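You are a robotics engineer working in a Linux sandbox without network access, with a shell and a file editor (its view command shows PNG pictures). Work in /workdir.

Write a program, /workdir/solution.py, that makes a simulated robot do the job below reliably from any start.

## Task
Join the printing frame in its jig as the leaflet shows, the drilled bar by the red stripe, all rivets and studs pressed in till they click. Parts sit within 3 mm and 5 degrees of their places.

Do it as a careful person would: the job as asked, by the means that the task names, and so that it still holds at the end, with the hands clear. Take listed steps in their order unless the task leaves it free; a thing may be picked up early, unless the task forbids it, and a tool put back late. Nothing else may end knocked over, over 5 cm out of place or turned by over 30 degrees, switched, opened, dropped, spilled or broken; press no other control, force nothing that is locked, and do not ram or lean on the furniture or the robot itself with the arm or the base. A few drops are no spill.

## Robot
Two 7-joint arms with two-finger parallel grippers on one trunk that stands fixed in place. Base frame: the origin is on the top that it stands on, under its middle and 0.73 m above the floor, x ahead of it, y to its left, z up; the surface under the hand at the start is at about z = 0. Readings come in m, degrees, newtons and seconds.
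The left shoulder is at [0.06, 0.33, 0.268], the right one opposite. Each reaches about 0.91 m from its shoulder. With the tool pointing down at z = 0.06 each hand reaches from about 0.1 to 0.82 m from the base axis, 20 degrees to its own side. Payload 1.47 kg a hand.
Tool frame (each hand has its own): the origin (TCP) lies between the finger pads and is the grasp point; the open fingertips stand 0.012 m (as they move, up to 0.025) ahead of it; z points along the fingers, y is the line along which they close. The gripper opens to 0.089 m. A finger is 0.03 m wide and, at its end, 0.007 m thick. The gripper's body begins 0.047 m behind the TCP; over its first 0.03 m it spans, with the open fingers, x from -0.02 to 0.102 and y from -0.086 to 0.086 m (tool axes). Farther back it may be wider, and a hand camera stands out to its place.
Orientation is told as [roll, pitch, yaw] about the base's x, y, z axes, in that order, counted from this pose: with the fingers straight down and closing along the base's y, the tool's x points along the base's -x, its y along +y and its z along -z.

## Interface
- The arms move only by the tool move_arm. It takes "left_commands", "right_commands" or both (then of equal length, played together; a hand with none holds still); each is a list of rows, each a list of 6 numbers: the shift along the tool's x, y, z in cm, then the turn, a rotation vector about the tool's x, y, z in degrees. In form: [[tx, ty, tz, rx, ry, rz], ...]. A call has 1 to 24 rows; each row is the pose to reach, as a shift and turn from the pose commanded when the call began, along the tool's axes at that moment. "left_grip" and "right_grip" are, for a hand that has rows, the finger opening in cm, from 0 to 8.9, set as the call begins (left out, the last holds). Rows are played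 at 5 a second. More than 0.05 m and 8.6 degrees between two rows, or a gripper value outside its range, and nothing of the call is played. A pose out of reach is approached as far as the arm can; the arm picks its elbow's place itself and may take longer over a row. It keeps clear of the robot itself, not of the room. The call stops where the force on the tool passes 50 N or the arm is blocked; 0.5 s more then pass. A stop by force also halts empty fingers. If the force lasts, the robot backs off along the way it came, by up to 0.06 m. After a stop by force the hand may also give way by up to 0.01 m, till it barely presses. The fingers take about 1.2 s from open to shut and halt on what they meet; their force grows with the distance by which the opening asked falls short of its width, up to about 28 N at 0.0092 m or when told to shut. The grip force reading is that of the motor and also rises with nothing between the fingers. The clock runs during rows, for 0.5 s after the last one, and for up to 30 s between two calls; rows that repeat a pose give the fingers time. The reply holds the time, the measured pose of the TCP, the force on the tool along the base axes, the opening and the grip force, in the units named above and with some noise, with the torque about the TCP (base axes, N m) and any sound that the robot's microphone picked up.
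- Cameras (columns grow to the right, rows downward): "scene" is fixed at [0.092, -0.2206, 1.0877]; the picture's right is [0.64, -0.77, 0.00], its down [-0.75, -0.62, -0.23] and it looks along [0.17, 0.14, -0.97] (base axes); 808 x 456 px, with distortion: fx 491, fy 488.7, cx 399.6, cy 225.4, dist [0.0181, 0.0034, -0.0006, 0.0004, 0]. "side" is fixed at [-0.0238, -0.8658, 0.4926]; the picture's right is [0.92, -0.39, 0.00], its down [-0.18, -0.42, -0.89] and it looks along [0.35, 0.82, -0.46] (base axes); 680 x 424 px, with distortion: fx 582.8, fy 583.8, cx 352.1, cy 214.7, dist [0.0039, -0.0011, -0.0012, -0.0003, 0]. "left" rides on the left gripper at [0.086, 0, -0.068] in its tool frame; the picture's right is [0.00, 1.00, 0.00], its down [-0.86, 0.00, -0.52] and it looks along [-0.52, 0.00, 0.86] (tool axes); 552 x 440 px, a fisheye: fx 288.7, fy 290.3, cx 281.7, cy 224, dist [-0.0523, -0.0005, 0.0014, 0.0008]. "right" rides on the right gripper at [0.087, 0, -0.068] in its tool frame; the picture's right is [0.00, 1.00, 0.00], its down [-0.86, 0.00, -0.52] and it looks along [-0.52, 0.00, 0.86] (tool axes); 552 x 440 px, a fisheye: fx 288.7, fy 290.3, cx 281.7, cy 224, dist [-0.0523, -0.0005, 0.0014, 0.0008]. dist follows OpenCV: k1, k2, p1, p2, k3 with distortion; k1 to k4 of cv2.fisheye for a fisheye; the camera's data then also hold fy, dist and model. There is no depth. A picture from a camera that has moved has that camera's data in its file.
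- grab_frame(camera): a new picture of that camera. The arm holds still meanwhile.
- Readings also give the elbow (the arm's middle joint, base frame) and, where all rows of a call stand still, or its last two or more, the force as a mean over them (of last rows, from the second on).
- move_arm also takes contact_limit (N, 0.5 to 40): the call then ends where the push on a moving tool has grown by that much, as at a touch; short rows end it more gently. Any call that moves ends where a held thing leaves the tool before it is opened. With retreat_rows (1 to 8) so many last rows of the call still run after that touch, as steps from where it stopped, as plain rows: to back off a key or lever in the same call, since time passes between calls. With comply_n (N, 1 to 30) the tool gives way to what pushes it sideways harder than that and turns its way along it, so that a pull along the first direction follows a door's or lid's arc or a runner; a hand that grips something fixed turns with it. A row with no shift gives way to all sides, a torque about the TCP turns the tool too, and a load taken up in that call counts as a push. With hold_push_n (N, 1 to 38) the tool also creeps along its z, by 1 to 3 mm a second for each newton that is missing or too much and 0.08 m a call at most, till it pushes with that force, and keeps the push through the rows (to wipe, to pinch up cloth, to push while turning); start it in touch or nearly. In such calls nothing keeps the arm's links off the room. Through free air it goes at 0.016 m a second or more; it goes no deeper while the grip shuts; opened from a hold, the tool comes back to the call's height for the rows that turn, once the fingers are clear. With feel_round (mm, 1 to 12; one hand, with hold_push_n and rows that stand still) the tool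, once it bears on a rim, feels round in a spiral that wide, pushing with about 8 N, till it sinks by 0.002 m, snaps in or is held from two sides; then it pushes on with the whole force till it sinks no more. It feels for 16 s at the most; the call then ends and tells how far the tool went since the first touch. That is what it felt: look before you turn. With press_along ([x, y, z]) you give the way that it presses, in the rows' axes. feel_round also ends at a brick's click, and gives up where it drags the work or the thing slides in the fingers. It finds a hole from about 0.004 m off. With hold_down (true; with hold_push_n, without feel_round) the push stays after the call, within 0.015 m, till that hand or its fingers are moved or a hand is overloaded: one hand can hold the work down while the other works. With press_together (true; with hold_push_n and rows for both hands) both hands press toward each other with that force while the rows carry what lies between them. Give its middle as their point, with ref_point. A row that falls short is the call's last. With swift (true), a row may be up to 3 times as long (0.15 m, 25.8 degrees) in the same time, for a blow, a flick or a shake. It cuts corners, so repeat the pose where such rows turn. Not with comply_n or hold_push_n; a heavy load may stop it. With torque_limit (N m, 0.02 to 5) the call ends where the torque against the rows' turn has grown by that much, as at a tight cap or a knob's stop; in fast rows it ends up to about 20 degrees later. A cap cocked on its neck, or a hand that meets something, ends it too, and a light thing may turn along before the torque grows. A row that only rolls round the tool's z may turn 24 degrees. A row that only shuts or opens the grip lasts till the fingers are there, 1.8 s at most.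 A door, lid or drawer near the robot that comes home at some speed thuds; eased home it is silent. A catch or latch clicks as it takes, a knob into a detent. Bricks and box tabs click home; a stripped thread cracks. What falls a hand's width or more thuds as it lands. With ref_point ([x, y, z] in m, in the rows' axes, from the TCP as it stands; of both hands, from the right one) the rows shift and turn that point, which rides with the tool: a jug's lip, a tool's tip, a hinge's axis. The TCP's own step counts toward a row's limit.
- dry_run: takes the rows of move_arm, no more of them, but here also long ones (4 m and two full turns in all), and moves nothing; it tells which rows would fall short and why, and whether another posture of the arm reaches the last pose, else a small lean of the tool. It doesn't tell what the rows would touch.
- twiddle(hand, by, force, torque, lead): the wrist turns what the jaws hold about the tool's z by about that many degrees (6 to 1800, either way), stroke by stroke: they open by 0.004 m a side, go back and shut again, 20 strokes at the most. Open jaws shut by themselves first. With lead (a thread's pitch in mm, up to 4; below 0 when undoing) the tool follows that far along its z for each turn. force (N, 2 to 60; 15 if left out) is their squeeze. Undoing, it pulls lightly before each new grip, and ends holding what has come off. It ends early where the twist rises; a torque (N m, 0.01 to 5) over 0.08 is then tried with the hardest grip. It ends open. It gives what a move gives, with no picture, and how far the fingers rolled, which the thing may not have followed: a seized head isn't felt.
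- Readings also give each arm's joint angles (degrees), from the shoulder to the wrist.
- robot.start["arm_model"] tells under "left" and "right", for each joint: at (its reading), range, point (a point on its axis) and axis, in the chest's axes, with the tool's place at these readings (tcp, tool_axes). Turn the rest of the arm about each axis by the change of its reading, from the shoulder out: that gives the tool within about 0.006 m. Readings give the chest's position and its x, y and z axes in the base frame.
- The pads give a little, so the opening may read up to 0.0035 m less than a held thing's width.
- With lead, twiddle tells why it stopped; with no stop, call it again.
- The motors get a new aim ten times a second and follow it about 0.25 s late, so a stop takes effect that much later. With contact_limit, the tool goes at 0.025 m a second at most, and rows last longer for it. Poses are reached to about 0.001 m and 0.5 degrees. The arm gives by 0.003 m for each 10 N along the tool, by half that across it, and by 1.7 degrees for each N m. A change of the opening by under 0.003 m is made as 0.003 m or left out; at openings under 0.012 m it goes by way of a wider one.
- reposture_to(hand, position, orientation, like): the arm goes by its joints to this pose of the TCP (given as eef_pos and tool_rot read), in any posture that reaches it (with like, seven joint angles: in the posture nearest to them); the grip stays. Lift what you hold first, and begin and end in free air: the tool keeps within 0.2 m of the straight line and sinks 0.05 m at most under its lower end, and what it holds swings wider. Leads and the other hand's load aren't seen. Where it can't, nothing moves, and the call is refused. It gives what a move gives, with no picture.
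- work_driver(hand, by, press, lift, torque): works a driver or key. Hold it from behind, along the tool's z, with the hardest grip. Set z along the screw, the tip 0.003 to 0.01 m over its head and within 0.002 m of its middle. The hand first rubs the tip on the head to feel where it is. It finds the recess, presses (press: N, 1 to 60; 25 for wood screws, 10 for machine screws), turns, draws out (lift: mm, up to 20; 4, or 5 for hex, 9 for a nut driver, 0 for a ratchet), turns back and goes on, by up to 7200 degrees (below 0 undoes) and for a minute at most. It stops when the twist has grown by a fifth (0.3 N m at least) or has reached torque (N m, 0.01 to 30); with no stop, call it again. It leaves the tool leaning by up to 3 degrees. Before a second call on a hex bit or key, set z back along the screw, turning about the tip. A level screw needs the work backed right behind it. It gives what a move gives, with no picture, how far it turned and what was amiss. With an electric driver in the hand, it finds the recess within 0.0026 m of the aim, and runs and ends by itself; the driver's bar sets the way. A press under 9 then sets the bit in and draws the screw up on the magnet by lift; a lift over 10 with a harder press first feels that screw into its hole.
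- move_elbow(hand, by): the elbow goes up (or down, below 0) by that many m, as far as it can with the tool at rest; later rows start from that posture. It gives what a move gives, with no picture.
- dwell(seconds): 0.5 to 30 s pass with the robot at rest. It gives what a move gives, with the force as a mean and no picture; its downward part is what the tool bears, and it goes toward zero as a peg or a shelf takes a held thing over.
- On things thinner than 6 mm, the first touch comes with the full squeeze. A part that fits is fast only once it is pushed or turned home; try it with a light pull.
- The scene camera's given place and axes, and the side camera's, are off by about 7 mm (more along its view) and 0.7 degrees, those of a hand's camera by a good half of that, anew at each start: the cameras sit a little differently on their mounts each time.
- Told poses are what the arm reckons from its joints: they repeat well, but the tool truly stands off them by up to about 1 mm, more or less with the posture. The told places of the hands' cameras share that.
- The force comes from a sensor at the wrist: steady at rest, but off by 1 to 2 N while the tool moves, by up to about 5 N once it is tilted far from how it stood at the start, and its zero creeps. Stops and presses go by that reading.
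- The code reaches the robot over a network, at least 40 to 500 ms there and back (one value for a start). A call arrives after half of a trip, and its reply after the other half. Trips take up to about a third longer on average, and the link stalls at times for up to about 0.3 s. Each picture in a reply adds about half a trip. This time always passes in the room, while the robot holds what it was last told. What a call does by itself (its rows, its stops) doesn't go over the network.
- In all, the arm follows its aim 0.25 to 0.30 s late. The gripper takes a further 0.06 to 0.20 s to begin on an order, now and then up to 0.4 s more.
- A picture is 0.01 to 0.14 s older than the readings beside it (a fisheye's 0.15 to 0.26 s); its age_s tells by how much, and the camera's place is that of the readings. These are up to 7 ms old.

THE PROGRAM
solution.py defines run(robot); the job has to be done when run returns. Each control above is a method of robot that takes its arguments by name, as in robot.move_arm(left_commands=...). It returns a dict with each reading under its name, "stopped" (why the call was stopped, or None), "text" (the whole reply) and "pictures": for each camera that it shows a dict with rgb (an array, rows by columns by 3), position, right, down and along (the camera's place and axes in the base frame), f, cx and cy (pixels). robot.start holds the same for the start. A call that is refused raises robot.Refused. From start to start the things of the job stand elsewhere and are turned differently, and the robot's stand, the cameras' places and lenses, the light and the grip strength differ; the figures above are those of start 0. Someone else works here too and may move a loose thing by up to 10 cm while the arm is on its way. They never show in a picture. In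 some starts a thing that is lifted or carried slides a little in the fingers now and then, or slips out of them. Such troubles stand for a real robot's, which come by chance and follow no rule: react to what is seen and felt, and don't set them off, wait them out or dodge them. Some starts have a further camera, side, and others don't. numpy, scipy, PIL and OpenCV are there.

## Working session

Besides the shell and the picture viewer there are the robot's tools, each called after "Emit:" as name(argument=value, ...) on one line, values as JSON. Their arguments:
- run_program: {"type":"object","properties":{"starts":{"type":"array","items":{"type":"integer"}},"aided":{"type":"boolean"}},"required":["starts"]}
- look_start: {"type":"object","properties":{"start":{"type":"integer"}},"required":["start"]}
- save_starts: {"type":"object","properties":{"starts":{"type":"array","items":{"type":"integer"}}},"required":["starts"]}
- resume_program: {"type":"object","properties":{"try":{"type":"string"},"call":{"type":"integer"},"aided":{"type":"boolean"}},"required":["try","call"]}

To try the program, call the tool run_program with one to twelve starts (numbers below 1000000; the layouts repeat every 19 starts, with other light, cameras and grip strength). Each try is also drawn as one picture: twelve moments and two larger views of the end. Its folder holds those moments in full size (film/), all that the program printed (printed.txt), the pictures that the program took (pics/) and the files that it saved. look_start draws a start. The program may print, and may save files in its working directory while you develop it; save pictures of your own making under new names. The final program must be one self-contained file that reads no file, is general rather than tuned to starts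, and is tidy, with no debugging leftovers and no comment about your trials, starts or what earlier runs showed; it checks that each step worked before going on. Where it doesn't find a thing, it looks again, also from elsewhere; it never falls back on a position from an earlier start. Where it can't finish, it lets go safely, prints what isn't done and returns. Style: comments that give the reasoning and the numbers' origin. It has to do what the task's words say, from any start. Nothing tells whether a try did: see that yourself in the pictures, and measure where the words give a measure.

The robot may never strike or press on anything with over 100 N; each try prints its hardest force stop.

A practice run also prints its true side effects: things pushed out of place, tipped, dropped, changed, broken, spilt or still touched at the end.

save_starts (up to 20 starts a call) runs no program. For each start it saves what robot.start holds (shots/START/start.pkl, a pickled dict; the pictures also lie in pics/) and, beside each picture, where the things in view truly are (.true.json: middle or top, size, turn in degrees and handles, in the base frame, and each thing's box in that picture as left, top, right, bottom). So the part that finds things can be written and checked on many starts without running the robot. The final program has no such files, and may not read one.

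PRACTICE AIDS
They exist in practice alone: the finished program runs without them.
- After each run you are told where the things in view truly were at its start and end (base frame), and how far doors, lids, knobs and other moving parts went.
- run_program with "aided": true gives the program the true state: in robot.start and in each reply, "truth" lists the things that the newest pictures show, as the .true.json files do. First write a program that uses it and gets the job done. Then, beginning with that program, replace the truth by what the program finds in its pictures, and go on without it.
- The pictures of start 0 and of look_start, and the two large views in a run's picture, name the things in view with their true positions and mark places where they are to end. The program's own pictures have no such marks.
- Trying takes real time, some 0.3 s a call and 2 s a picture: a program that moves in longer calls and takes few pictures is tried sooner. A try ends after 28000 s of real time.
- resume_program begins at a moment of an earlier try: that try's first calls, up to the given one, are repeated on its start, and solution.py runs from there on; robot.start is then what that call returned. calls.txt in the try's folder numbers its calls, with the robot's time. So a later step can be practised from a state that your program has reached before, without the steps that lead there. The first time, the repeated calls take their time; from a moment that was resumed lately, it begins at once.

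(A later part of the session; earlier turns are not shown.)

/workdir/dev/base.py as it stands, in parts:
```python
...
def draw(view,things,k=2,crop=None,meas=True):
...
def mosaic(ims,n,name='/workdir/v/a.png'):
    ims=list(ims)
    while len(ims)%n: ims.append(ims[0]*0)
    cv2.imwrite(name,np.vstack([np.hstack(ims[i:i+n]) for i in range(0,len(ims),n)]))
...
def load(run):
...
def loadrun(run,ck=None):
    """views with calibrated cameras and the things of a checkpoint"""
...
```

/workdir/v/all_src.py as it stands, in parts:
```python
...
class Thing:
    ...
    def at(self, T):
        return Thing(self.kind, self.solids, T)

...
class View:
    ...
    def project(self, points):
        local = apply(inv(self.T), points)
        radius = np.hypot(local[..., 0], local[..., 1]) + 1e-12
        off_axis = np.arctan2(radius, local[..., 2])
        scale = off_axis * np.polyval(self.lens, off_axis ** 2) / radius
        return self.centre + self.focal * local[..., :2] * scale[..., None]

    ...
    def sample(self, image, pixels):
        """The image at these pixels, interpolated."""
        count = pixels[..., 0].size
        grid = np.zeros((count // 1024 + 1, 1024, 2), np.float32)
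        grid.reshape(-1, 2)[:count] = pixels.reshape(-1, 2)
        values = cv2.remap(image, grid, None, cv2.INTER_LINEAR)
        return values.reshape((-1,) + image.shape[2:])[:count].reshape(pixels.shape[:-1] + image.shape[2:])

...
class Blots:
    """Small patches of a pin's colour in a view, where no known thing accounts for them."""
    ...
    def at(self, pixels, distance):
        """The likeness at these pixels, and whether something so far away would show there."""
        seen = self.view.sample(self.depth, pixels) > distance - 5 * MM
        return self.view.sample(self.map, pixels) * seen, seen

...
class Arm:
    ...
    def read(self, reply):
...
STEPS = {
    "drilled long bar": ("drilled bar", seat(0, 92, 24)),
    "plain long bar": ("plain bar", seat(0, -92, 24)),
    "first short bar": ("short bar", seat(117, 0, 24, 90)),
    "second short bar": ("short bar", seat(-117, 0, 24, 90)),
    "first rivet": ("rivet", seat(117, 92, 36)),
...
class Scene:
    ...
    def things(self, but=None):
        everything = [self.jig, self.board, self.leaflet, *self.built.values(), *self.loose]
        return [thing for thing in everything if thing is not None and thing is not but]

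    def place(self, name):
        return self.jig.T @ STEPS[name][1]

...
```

View /workdir/runs/010_start6/film.png

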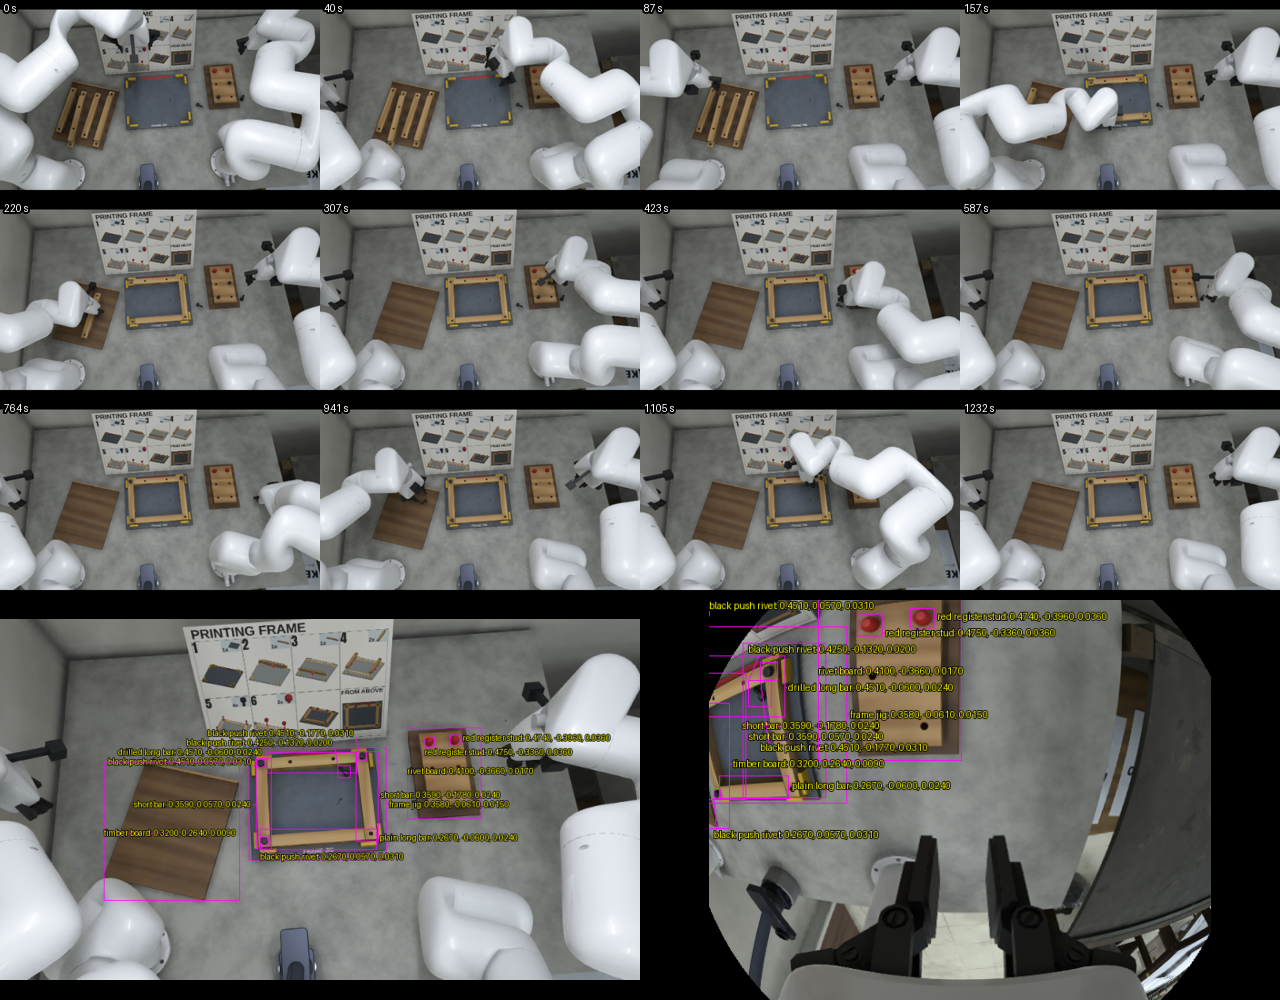

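```bash
cd /workdir && cat > dev/t16.py <<'EOF'
exec(open('/workdir/dev/base.py').read())
st,V,sc=loadrun('010_start6',649)
for n in list(STEPS)[:4]: sc.built[n]=sc.built[n].at(sc.place(n))
P=np.array([0.425,-0.132,0.02])
ims=[]
for k in (125,126,127,121,122,123):
    v=V[k]; im=draw(v,[],3,(P,420)); ims.append(im)
for k in (125,126,127,121,122,123):
    v=V[k]; b=Blots(v,'black',sc.things()); m=cv2.resize((b.map*255).astype(np.uint8),None,fx=3,fy=3); c=(v.project(P)+0.5)*3
    ims.append(cv2.cvtColor(cv2.getRectSubPix(m,(420,420),(float(c[0]),float(c[1]))),cv2.COLOR_GRAY2BGR))
mosaic(ims[:3]+ims[6:9]+ims[3:6]+ims[9:],3)
v=V[125]
for p in (P,P+[-0.03,0,-0.008],P+[0,-0.025,-0.008],P+[-0.06,0.04,-0.008]): print(v.sample(v.colour,v.project(p)))
EOF
python dev/t16.py
```

```text
[0.2193 0.2017 0.2029]
[0.6093 0.6728 0.7723]
[0.8277 0.6576 0.4399]
[0.6506 0.7195 0.8324]
```

View /workdir/v/a.png

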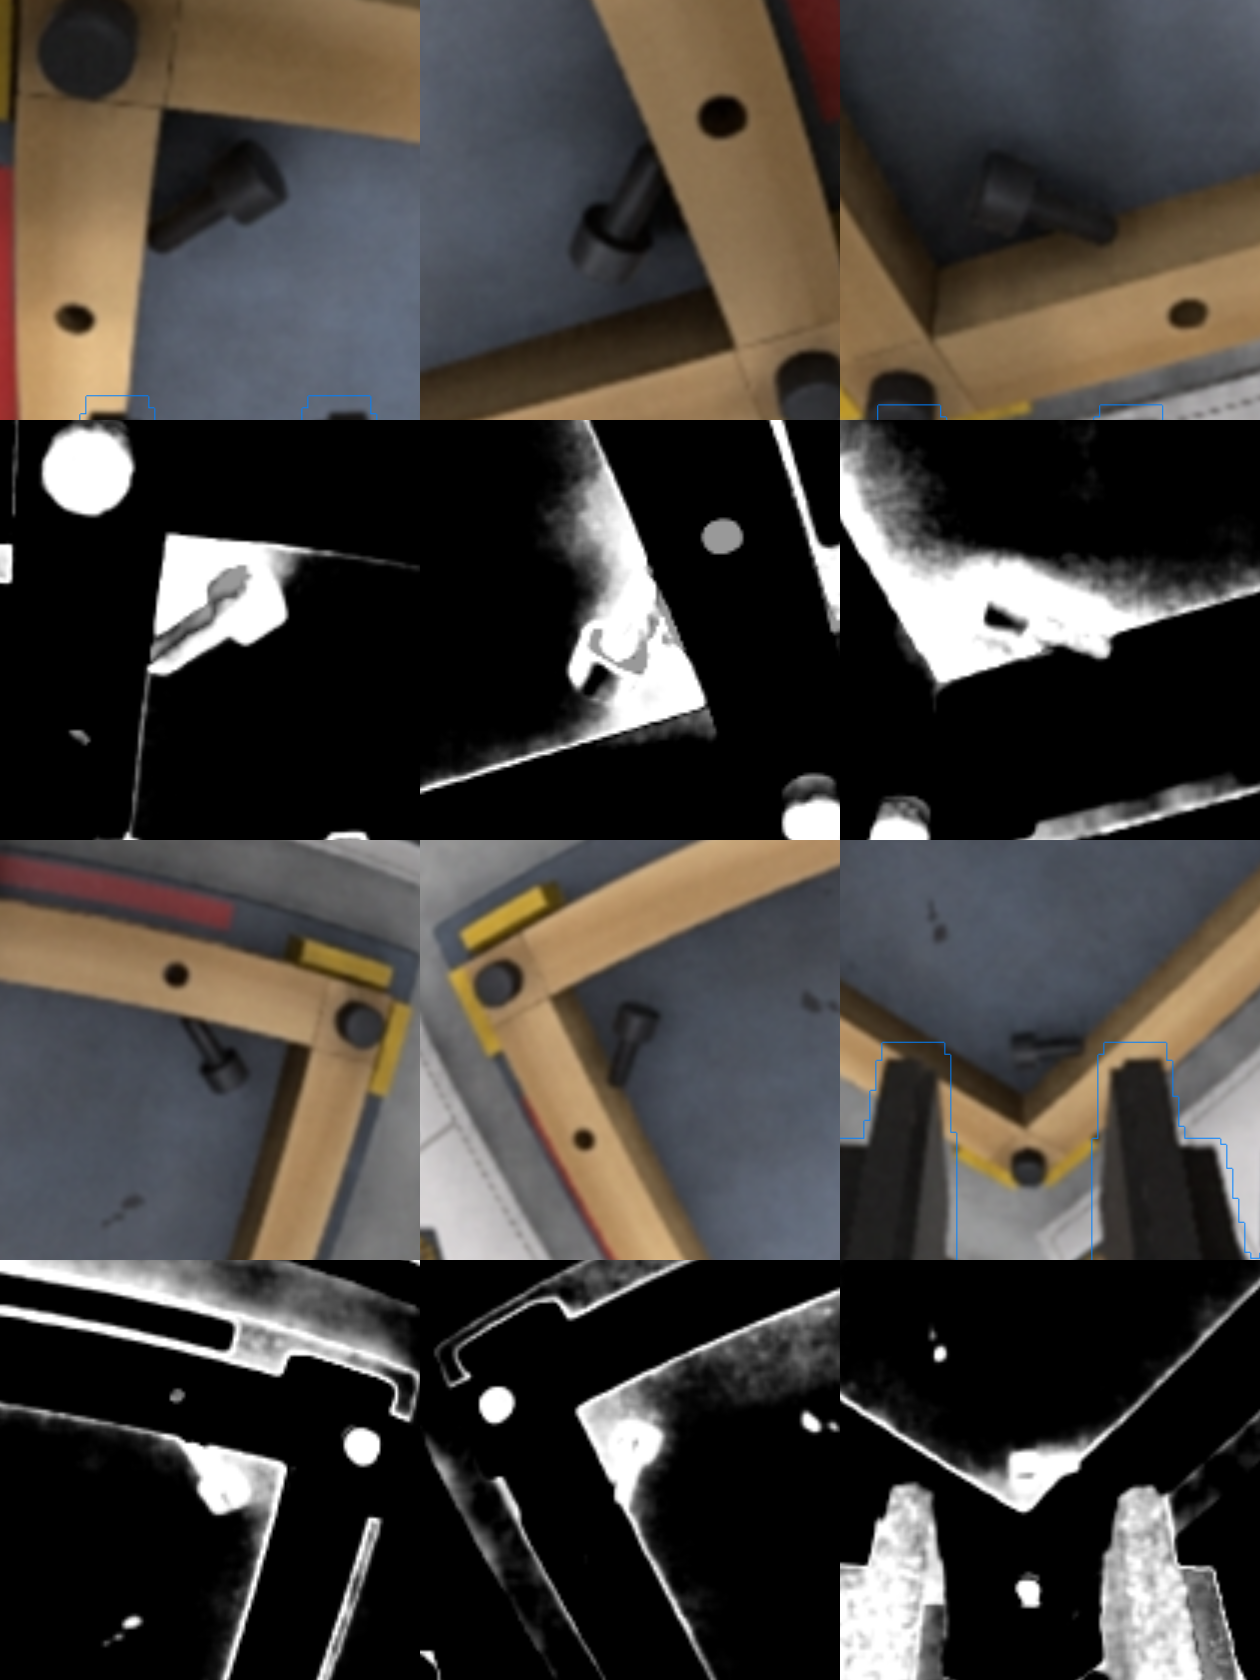

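```bash
cd /workdir && python - <<'EOF'
import json,glob,collections
c=collections.defaultdict(list)
for f in glob.glob('shots/*/**/*.true.json',recursive=True):
    for t in json.load(open(f))['things']: c[t['name']].append((f.split('/')[1],t['centre']))
for k,v in c.items(): print(k,len(v),v[:3] if len(v)<30 else '')
EOF
sed -n 150,300p v/all.txt | grep -v "bar \|timber\|stud\|leaflet"; grep -v '^# [0-9]*   ' runs/010_start7/printed.txt | grep "TROUBLE\|=====\|tip\|pressed\|take"
```

```text
frame jig 136 
short bar 272 
drilled long bar 136 
plain long bar 136 
black push rivet 544 
red register stud 272 
frame leaflet 136 
rivet board 136 
timber board 120 
== 10 ['scene', 'right', 'left', 'side'] [0.462, 0.0222, 0.2912] [0.0, 0.2, 0.1] [0.428, -0.4229, 0.2787] [0.0, 0.0, 0.0] [0.0001, -0.0001, 0.2679] [1.0, 0.0, 0.0] [0.004  0.0038 1.0377] 288.7 (440, 552, 3)
    black push rivet [0.322, -0.237, 0.007] [0.016, 0.016, 0.031] 103.0 78
    black push rivet [0.364, -0.411, 0.028] [0.016, 0.016, 0.031] -105.0 0
    black push rivet [0.394, -0.271, 0.007] [0.016, 0.016, 0.031] -24.0 78
    black push rivet [0.427, -0.428, 0.028] [0.016, 0.016, 0.031] -105.0 0
    frame jig [0.358, -0.061, 0.015] [0.3, 0.25, 0.03] -90.0 0
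    rivet board [0.435, -0.399, 0.017] [0.14, 0.22, 0.033] -105.0 0
== 11 ['scene', 'right', 'left', 'side'] [0.4904, -0.0134, 0.2878] [0.0, -0.1, 0.0] [0.3615, -0.2892, 0.3126] [-0.1, -0.1, -0.1] [0.0, -0.0, 0.268] [1.0, -0.0004, 0.0] [0.0488 0.0078 1.0312] 288.7 (440, 552, 3)
    black push rivet [0.292, -0.304, 0.028] [0.016, 0.016, 0.031] -104.0 0
    black push rivet [0.298, -0.402, 0.016] [0.016, 0.016, 0.031] 143.0 78
    black push rivet [0.328, -0.442, 0.007] [0.016, 0.016, 0.031] 35.0 78
    black push rivet [0.365, -0.228, 0.007] [0.016, 0.016, 0.031] 132.0 78
    frame jig [0.358, -0.061, 0.015] [0.3, 0.25, 0.03] -90.0 0
    rivet board [0.348, -0.348, 0.017] [0.14, 0.22, 0.033] -104.0 0
== 12 ['scene', 'right', 'left', 'side'] [0.4623, 0.0161, 0.3401] [0.0, 0.0, -0.1] [0.379, -0.2656, 0.3474] [0.0, 0.0, -0.1] [-0.0001, -0.0, 0.2679] [1.0, -0.0004, 0.0] [-0.0708 -0.0191  1.0414] 288.7 (440, 552, 3)
    black push rivet [0.257, -0.406, 0.007] [0.016, 0.016, 0.031] -115.0 78
    black push rivet [0.259, -0.222, 0.007] [0.016, 0.016, 0.031] -166.0 78
    black push rivet [0.351, -0.383, 0.016] [0.016, 0.016, 0.031] 179.0 78
    black push rivet [0.361, -0.225, 0.007] [0.016, 0.016, 0.031] 43.0 78
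    frame jig [0.308, -0.011, 0.015] [0.3, 0.25, 0.03] -90.0 0
    rivet board [0.331, -0.32, 0.017] [0.14, 0.22, 0.033] -94.0 0
== 13 ['scene', 'right', 'left', 'side'] [0.4518, 0.1003, 0.2799] [0.0, 0.0, 0.0] [0.3377, -0.3163, 0.3398] [-0.1, 0.1, 0.0] [0.0001, -0.0001, 0.2679] [1.0, 0.0, 0.0] [-0.0336 -0.0831  1.036 ] 288.7 (440, 552, 3)
    black push rivet [0.255, -0.197, 0.007] [0.016, 0.016, 0.031] -94.0 78
    black push rivet [0.272, -0.342, 0.028] [0.016, 0.016, 0.031] -119.0 0
    black push rivet [0.298, -0.191, 0.007] [0.016, 0.016, 0.031] 80.0 78
    black push rivet [0.329, -0.374, 0.028] [0.016, 0.016, 0.031] -119.0 0
    frame jig [0.308, -0.011, 0.015] [0.3, 0.25, 0.03] -90.0 0
    rivet board [0.343, -0.348, 0.017] [0.14, 0.22, 0.033] -119.0 0
== 14 ['scene', 'right', 'left', 'side'] [0.5187, 0.0072, 0.2654] [0.0, 0.1, 0.1] [0.4154, -0.4882, 0.276] [-0.1, 0.0, 0.0] [-0.0, -0.0001, 0.2679] [1.0, 0.0, 0.0] [0.0038 0.0587 1.0152] 288.7 (440, 552, 3)
    black push rivet [0.324, -0.414, 0.011] [0.016, 0.016, 0.031] -87.0 105
    black push rivet [0.333, -0.309, 0.028] [0.016, 0.016, 0.031] -89.0 0
    black push rivet [0.343, -0.478, 0.007] [0.016, 0.016, 0.031] -92.0 78
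    black push rivet [0.378, -0.245, 0.007] [0.016, 0.016, 0.031] -135.0 78
    frame jig [0.318, -0.082, 0.015] [0.3, 0.25, 0.03] 92.0 0
    rivet board [0.399, -0.338, 0.017] [0.14, 0.22, 0.033] -89.0 0
== 15 ['scene', 'right', 'left', 'side'] [0.5194, -0.0008, 0.2602] [0.0, 0.0, 0.0] [0.4338, -0.3619, 0.2477] [-0.2, -0.2, 0.1] [-0.0001, -0.0, 0.2679] [1.0, -0.0004, 0.0] [ 0.0018 -0.1273  1.0639] 288.7 (440, 552, 3)
    black push rivet [0.305, -0.297, 0.012] [0.016, 0.016, 0.031] 84.0 51
    black push rivet [0.316, -0.402, 0.028] [0.016, 0.016, 0.031] -81.0 0
    black push rivet [0.358, -0.434, 0.015] [0.016, 0.016, 0.031] -51.0 71
    black push rivet [0.389, -0.294, 0.016] [0.016, 0.016, 0.031] -17.0 78
    frame jig [0.281, -0.032, 0.015] [0.3, 0.25, 0.03] -108.0 0
    rivet board [0.375, -0.362, 0.017] [0.14, 0.22, 0.033] -81.0 0
== 16 ['scene', 'right', 'left', 'side'] [0.3896, 0.0339, 0.3184] [0.0, 0.1, 0.0] [0.469, -0.312, 0.2504] [-0.1, 0.0, 0.1] [0.0001, 0.0001, 0.2678] [1.0, -0.0004, 0.0] [ 0.0305 -0.1056  1.1066] 288.7 (440, 552, 3)
    black push rivet [0.285, -0.43, 0.007] [0.016, 0.016, 0.031] 22.0 78
    black push rivet [0.322, -0.284, 0.016] [0.016, 0.016, 0.031] 1.0 78
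    black push rivet [0.339, -0.207, 0.007] [0.016, 0.016, 0.031] -89.0 78
    black push rivet [0.354, -0.386, 0.028] [0.016, 0.016, 0.031] -104.0 0
    frame jig [0.308, -0.011, 0.015] [0.3, 0.25, 0.03] -90.0 0
    rivet board [0.361, -0.357, 0.017] [0.14, 0.22, 0.033] -104.0 0
== 17 ['scene', 'right', 'left', 'side'] [0.5659, 0.0342, 0.2522] [0.0, -0.1, 0.0] [0.4346, -0.3865, 0.3239] [0.0, 0.0, 0.0] [0.0, 0.0001, 0.2681] [1.0, 0.0, 0.0] [ 0.2424 -0.0671  1.1342] 288.7 (440, 552, 3)
    black push rivet [0.26, -0.405, 0.011] [0.016, 0.016, 0.031] -124.0 105
    black push rivet [0.272, -0.208, 0.007] [0.016, 0.016, 0.031] 72.0 78
    black push rivet [0.313, -0.314, 0.028] [0.016, 0.016, 0.031] -118.0 0
    black push rivet [0.354, -0.436, 0.016] [0.016, 0.016, 0.031] 175.0 78
    frame jig [0.308, -0.011, 0.015] [0.3, 0.25, 0.03] -90.0 0
    rivet board [0.357, -0.371, 0.017] [0.14, 0.22, 0.033] -118.0 0
== 18 ['scene', 'right', 'left', 'side'] [0.3853, 0.0688, 0.2844] [0.0, 0.0, -0.1] [0.3738, -0.2739, 0.3352] [0.0, -0.1, 0.0] [-0.0, -0.0002, 0.2681] [1.0, -0.0004, 0.0] [-0.1041  0.1372  1.0718] 288.7 (440, 552, 3)
    black push rivet [0.233, -0.381, 0.016] [0.016, 0.016, 0.031] 138.0 78
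    black push rivet [0.258, -0.199, 0.007] [0.016, 0.016, 0.031] -44.0 78
    black push rivet [0.279, -0.386, 0.016] [0.016, 0.016, 0.031] -39.0 78
    black push rivet [0.286, -0.203, 0.007] [0.016, 0.016, 0.031] -134.0 78
    frame jig [0.308, -0.011, 0.015] [0.3, 0.25, 0.03] -90.0 0
    rivet board [0.288, -0.322, 0.017] [0.14, 0.22, 0.033] -92.0 0
# 0 ===== drilled long bar 1 t=0
# 47 take drilled bar [-38.0, 0.0, 21.0] [-0. -0.  1.] opening 44.0 tool [ 0.  0. -1.]
# 70 ===== plain long bar 1 t=125
# 70 take plain bar [-38.0, 0.0, 21.0] [0. 0. 1.] opening 44.0 tool [ 0.  0. -1.]
# 93 ===== first short bar 1 t=165
# 93 take short bar [-13.0, 0.0, 21.0] [-0.  0.  1.] opening 44.0 tool [ 0.  0. -1.]
# 99 TROUBLE the fingers met something on their way to the short bar
# 99 ===== first short bar 2 t=177
# 121 take short bar [-13.0, 0.0, 21.0] [ 0. -0.  1.] opening 44.0 tool [ 0.  0. -1.]
# 144 ===== second short bar 1 t=258
# 144 take short bar [-13.0, -0.0, 21.0] [0. 0. 1.] opening 44.0 tool [-0. -0. -1.]
# 152 TROUBLE the short bar has slipped out of the fingers
# 152 ===== second short bar 2 t=273
# 174 take short bar [-13.0, 0.0, 21.0] [-0.  0.  1.] opening 44.0 tool [ 0.  0. -1.]
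# 197 ===== first rivet 1 t=352
# 229 take rivet [0.0, 0.0, 26.3] [ 0. -0.  1.] opening 26.7 tool [-0.  0. -1.]
# 245 tip (0, 0) sunk 19.1 of 18.5
# 257 pressed 20 True [0.9 0.4 0.1] [-5.8 -5.9 20. ]
# 258 ===== second rivet 1 t=462
# 267 take rivet [-0.0, 0.0, 26.3] [-0. -0.  1.] opening 26.7 tool [-0.  0. -1.]
# 283 tip (0, 0) sunk 18.6 of 18.5
# 295 pressed 20 True [0.3 0.5 0.1] [-3.8 -6.6 21.4]
# 296 ===== third rivet 1 t=524
# 305 take rivet [-0.0, 0.0, 26.3] [-0. -0.  1.] opening 26.7 tool [-0. -0. -1.]
# 321 tip (0, 0) sunk 17.6 of 18.5
# 333 pressed 20 False [0.4 1.7 0.6] [-4.3 -6.4 20.3]
# 334 pressed 38 True [ 0.   1.1 -0.3] [ -7.5 -14.1  38.1]
# 335 ===== fourth rivet 1 t=588
# 344 take rivet [-7.6, 0.0, 24.1] [-0.91  0.    0.41] opening 26.7 tool [ 0.08  0.19 -0.98]
# 363 tip (0, 0) sunk 12.5 of 12.5
# 375 pressed 20 False [1.5 0.6 0.2] [-6.9 -2.7 21.7]
# 376 pressed 38 True [ 1.8  0.4 -0.9] [-13.5  -6.1  37.1]
# 377 ===== first stud 1 t=665
# 386 take stud [-0.0, -0.0, 27.1] [-0. -0.  1.] opening 30.8 tool [ 0.  0. -1.]
# 402 tip (0, 0) sunk 10.9 of 11.5
# 414 pressed 20 True [ 1.2  1.2 -0. ] [-5.4 -6.8 21.4]
# 415 ===== second stud 1 t=726
# 424 take stud [-0.0, -0.0, 27.1] [-0. -0.  1.] opening 30.8 tool [-0. -0. -1.]
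# 440 tip (0, 0) sunk 11.6 of 11.5
# 452 pressed 20 True [0.6 1.5 0.3] [-4.3 -6.1 19. ]
# 453 ===== last look 1 t=789
```

```bash
cd /workdir && sed -n '/\[94 /,/\[126 /p;/\[145 /,/\[176 /p' runs/010_start7/trace.txt | grep -v "dwel\|picture" | cut -c1-330; head -30 runs/010_start7/calls.txt | cut -c1-200; ls runs/010_start7
```

```text
  [94 move l t=167/146 p=[253.7, -139.2, 114.4] r=[0.2, 0.0, -10.1] F=[-0.2, -0.1, -0.3] w=44.0/0 q=[48, 16, 21, 117, -8, 48, -117] {'left_grip': 4.4} ] err=[-0.3, -0.2, -0.8, 0.0, -0.1, -0.0]
  [95 repo l t=171/149 p=[349.2, 244.4, 111.4] r=[0.0, 0.0, -171.4] F=[0.0, -0.7, -0.4] w=44.0/0 q=[12, -22, 4, 160, 2, 42, 23] dq=0  ]
  # below [-0.2  0.  -0.1] [-0.0, 0.3, -0.0] support 0.94
  [98 move l t=174/151 p=[349.8, 244.7, 69.6] r=[0.0, 0.0, -171.5] F=[-0.3, -0.1, 0.2] w=44.0/0 q=[12, -14, 5, 162, 2, 32, 23] {'contact_limit': 8} ] err=[0.5, 0.2, -0.1, -0.0, 0.1, -0.1]
  [99 move l t=177/153 p=[349.5, 244.5, 56.7] r=[0.1, 0.0, -171.5] F=[-0.9, -0.1, 0.0] w=44.0/0 q=[12, -12, 5, 163, 2, 29, 23] {'contact_limit': 3} stopped in row 11 (left hand): touch] err=[0.2, 0.0, 0.0, -0.1, 0.0, -0.1]
  # TROUBLE the fingers met something on their way to the short bar
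  # ===== first short bar 2 t=177
  [100 move l t=180/155 p=[349.4, 244.6, 103.6] r=[0.0, 0.0, -171.5] F=[-0.3, -0.1, 0.1] w=44.0/0 q=[12, -21, 5, 160, 3, 40, 23] {'contact_limit': 30} ] err=[0.1, 0.1, 0.0, -0.0, 0.1, -0.1]
  [101 repo l t=183/156 p=[314.9, -64.4, 210.4] r=[-0.1, 5.2, 123.0] F=[-0.3, -0.3, 0.0] w=44.0/0 q=[46, -3, 11, 124, 0, 53, 0] dq=3  ]
  [104 repo l t=188/160 p=[313.2, -44.7, 210.7] r=[-0.1, 5.0, -117.0] F=[-0.4, -0.2, -0.1] w=44.0/0 q=[44, 0, 14, 120, -5, 63, 123] dq=25  ]
  [107 repo l t=195/164 p=[295.3, -55.7, 211.0] r=[0.0, 5.0, 3.0] F=[-0.4, -0.4, -0.2] w=44.0/0 q=[41, 0, 15, 120, 5, 63, -123] dq=38  ]
  # look over drilled long bar [0.1, -0.1, 0.0, -0.0, 0.0, -0.0] support 0.92
  # look over plain long bar [-0.0, 0.1, -0.0, -0.0, 0.0, 0.0] support 0.88
  [110 repo l t=200/169 p=[343.6, 205.7, 247.1] r=[-0.1, 0.1, 101.1] F=[-0.2, -0.6, -0.3] w=44.0/0 q=[18, -33, 5, 144, 3, 69, -58] dq=1  ]
  [113 repo l t=205/173 p=[348.9, 278.8, 247.3] r=[0.2, -0.2, -108.8] F=[0.2, -0.5, -0.8] w=44.0/0 q=[4, -37, 5, 146, 3, 70, 78] dq=0  ]
  [116 repo l t=208/175 p=[300.5, 255.2, 247.0] r=[0.2, 0.0, -18.8] F=[0.0, 0.1, -0.6] w=44.0/0 q=[-23, -54, 30, 150, 24, 81, 153] dq=0  ]
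  [119 repo l t=213/178 p=[374.5, 249.8, 247.2] r=[0.1, 0.0, -169.2] F=[-0.3, -0.4, -0.5] w=44.0/0 q=[8, -30, 5, 141, 3, 68, 22] dq=0  ]
  #   bar [382.7, 215.7, 20.9, 0.2, -0.0, 9.1] d-3.6 d-0.9 d0.8 d-1.0 p-1.1 p-0.2 p3.3 p-0.1 s8.6 s1.1 s-0.8 s1.1 0.68 0.96
  #   bar [323.0, 35.9, 23.4, 0.2, 0.1, 169.7] d4.3 d1.9 d0.3 d0.0 p1.0 p2.0 p-0.5 p1.4 s1.9 s1.9 s0.6 s1.3 0.61 0.87
  #   bar [319.3, 357.3, 21.1, 0.7, 0.1, 8.7] d-3.5 d-1.5 d-2.7 d-1.3 p-1.1 p-0.9 p-0.5 p-0.6 s7.1 s1.1 s0.5 s1.3 0.52 0.92
  # survey [0.34 0.24 0.02] [('short bar', [382.7, 215.7, 20.9, 0.2, -0.0, 9.1]), ('short bar', [319.3, 357.3, 21.1, 0.7, 0.1, 8.7])]
  # take short bar [-13.0, 0.0, 21.0] [ 0. -0.  1.] opening 44.0 tool [ 0.  0. -1.]
  [122 move l t=222/190 p=[374.3, 249.9, 246.8] r=[0.1, 0.0, -169.1] F=[-0.1, -0.5, -0.9] w=44.0/0 q=[8, -30, 5, 141, 3, 68, 22] {'left_grip': 4.4} ] err=[0.0, 0.1, -0.4, -0.1, -0.0, -0.1]
  [123 repo l t=226/192 p=[369.8, 214.1, 111.5] r=[0.0, -0.1, 8.9] F=[-0.3, -0.7, 0.3] w=44.0/0 q=[25, -16, -5, 155, -2, 41, -149] dq=2  ]
  # below [ 0.5  0.  -0.1] [-0.0, -0.1, -0.0] support 0.94
  [126 move l t=229/194 p=[370.3, 213.9, 69.5] r=[0.0, -0.1, 9.0] F=[-0.1, -0.7, -0.8] w=44.0/0 q=[26, -9, -5, 157, -2, 32, -149] {'contact_limit': 8} ] err=[0.0, 0.2, -0.3, 0.0, -0.0, -0.1]
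  [145 move l t=260/220 p=[421.2, -88.5, 115.6] r=[-0.1, 0.1, 80.2] F=[0.0, -0.6, -0.2] w=44.0/0 q=[40, 23, 10, 106, -5, 51, -47] {'left_grip': 4.4} ] err=[0.1, 0.4, -0.1, -0.0, 0.0, 0.2]
  [146 repo l t=262/221 p=[331.2, 360.1, 111.8] r=[0.0, 0.0, -171.2] F=[-0.1, -0.3, -0.7] w=44.0/0 q=[-4, -29, -2, 165, -1, 44, 4] dq=1  ]
  # below [-0.3 -0.3 -0. ] [-0.1, -0.0, -0.1] support 0.94
  [149 move l t=265/224 p=[331.7, 359.3, 69.8] r=[0.0, -0.2, -171.2] F=[0.1, 0.0, -0.5] w=44.0/0 q=[-4, -21, -2, 167, -1, 34, 4] {'contact_limit': 8} ] err=[-0.2, 0.4, -0.3, -0.0, 0.2, 0.2]
  [150 move l t=270/226 p=[331.7, 359.2, 42.0] r=[0.0, -0.2, -171.2] F=[-0.3, 0.1, -0.7] w=44.0/0 q=[-4, -14, -2, 168, -1, 26, 4] {'contact_limit': 3} ] err=[-0.2, 0.3, -0.1, -0.0, 0.2, 0.2]
  [151 move l t=271/227 p=[331.6, 359.2, 41.9] r=[0.0, -0.2, -171.2] F=[-0.4, -0.4, -0.4] w=26.0/28 q=[-4, -14, -2, 168, -1, 26, 4] {'left_grip': 0} ] err=[-0.3, 0.3, -0.2, -0.0, 0.2, 0.2]
  # width 26.0 of 26.0
  [152 move l t=273/229 p=[332.0, 359.2, 66.9] r=[0.0, -0.2, -171.2] F=[0.6, -0.2, -0.6] w=0.0/10 q=[-4, -20, -2, 168, -1, 33, 4] {'contact_limit': 30} stopped in row 6 (left hand): the held thing left the tool; the commanded pose is now the measured one]
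  # TROUBLE the short bar has slipped out of the fingers
  # ===== second short bar 2 t=273
  [153 move l t=276/231 p=[331.7, 358.9, 104.5] r=[0.0, -0.1, -171.2] F=[-0.2, -0.5, -0.1] w=0.0/23 q=[-4, -28, -2, 165, -1, 43, 4] {'contact_limit': 30} ] err=[-0.3, -0.3, 0.1, 0.0, -0.1, 0.0]
  [154 repo l t=278/232 p=[314.0, -64.7, 210.6] r=[0.1, 5.1, 114.9] F=[-0.7, 0.0, -0.3] w=0.0/22 q=[37, -3, 20, 124, 2, 53, -10] dq=3  ]
  [157 repo l t=283/237 p=[295.1, -54.2, 210.3] r=[0.0, 4.9, -4.9] F=[-0.2, -0.2, -0.1] w=0.0/23 q=[38, 0, 19, 120, 4, 64, -130] dq=12  ]
  [160 repo l t=290/242 p=[314.5, -45.2, 210.3] r=[0.0, 5.1, -125.0] F=[0.1, -0.5, -0.2] w=0.0/23 q=[36, 0, 22, 120, -5, 62, 115] dq=29  ]
  # look over drilled long bar [0.0, -0.0, 0.0, 0.0, 0.0, -0.0] support 0.93
  # look over plain long bar [-0.1, 0.1, -0.0, -0.0, 0.0, 0.0] support 0.93
  # look over first short bar [-0.0, 0.2, -0.0, 0.0, -0.0, 0.1] support 0.87
  [163 repo l t=296/248 p=[355.6, 344.8, 247.1] r=[0.2, 0.0, 160.8] F=[0.1, -0.1, -0.4] w=0.0/22 q=[2, -36, -4, 145, -2, 70, -20] dq=0  ]
  [166 repo l t=301/252 p=[294.3, 385.9, 247.0] r=[0.1, -0.1, -48.9] F=[0.0, -0.3, -0.3] w=0.0/23 q=[-14, -49, 0, 153, 0, 76, 117] dq=2  ]
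  [169 repo l t=307/256 p=[307.1, 321.2, 247.3] r=[-0.1, 0.0, 71.1] F=[0.2, -0.1, -0.5] w=0.0/22 q=[5, -47, -3, 152, -2, 75, -105] dq=0  ]
  [172 repo l t=312/259 p=[348.5, 383.0, 247.5] r=[0.0, 0.1, -138.8] F=[-0.2, -0.6, -0.6] w=0.0/23 q=[-9, -36, -1, 146, -1, 70, 31] dq=0  ]
  #   bar [318.9, 356.4, 20.8, 0.6, 0.0, 8.4] d-3.7 d-1.3 d-3.0 d-1.7 p-1.2 p-0.6 p-0.5 p-0.8 s8.7 s1.0 s-0.7 s1.1 0.65 0.96
  # survey [0.32 0.36 0.02] [('short bar', [318.9, 356.4, 20.8, 0.6, 0.0, 8.4])]
  # take short bar [-13.0, 0.0, 21.0] [-0.  0.  1.] opening 44.0 tool [ 0.  0. -1.]
  [175 move l t=319/269 p=[348.5, 382.9, 247.5] r=[0.0, 0.1, -139.0] F=[-0.1, -0.5, -0.1] w=43.7/0 q=[-9, -36, -1, 146, -1, 70, 31] {'left_grip': 4.4} ] err=[0.3, 0.5, 0.3, 0.1, -0.1, -0.0]
  [176 repo l t=321/269 p=[331.0, 358.3, 111.2] r=[-0.1, 0.0, -171.6] F=[-0.6, -0.3, -0.7] w=43.1/0 q=[-5, -29, -1, 165, -1, 44, 3] dq=0  ]
1 1.2 s reposture_to
2 2.2 s dwell
3 2.3 s grab_frame
4 4.6 s reposture_to
5 5.7 s dwell
6 5.7 s grab_frame
7 9.7 s reposture_to
8 10.7 s dwell
9 10.8 s grab_frame
10 13.9 s reposture_to
11 14.9 s dwell
12 15.0 s grab_frame
13 19.1 s reposture_to
14 20.2 s dwell
15 20.2 s grab_frame
16 23.5 s reposture_to
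17 24.6 s dwell
18 24.6 s grab_frame
19 30.4 s reposture_to
20 36.1 s reposture_to
21 37.1 s dwell
22 37.2 s grab_frame
23 41.2 s reposture_to
24 42.3 s dwell
25 42.5 s grab_frame
26 45.7 s reposture_to
27 46.8 s dwell
28 46.8 s grab_frame
29 50.9 s reposture_to
30 52.0 s dwell
calls.txt
ck_0.pkl
ck_144.pkl
ck_152.pkl
ck_197.pkl
ck_258.pkl
ck_296.pkl
ck_335.pkl
ck_377.pkl
ck_415.pkl
ck_453.pkl
ck_70.pkl
ck_93.pkl
ck_99.pkl
film
film.png
log.pkl
pics
printed.txt
solution.py
trace.txt
```

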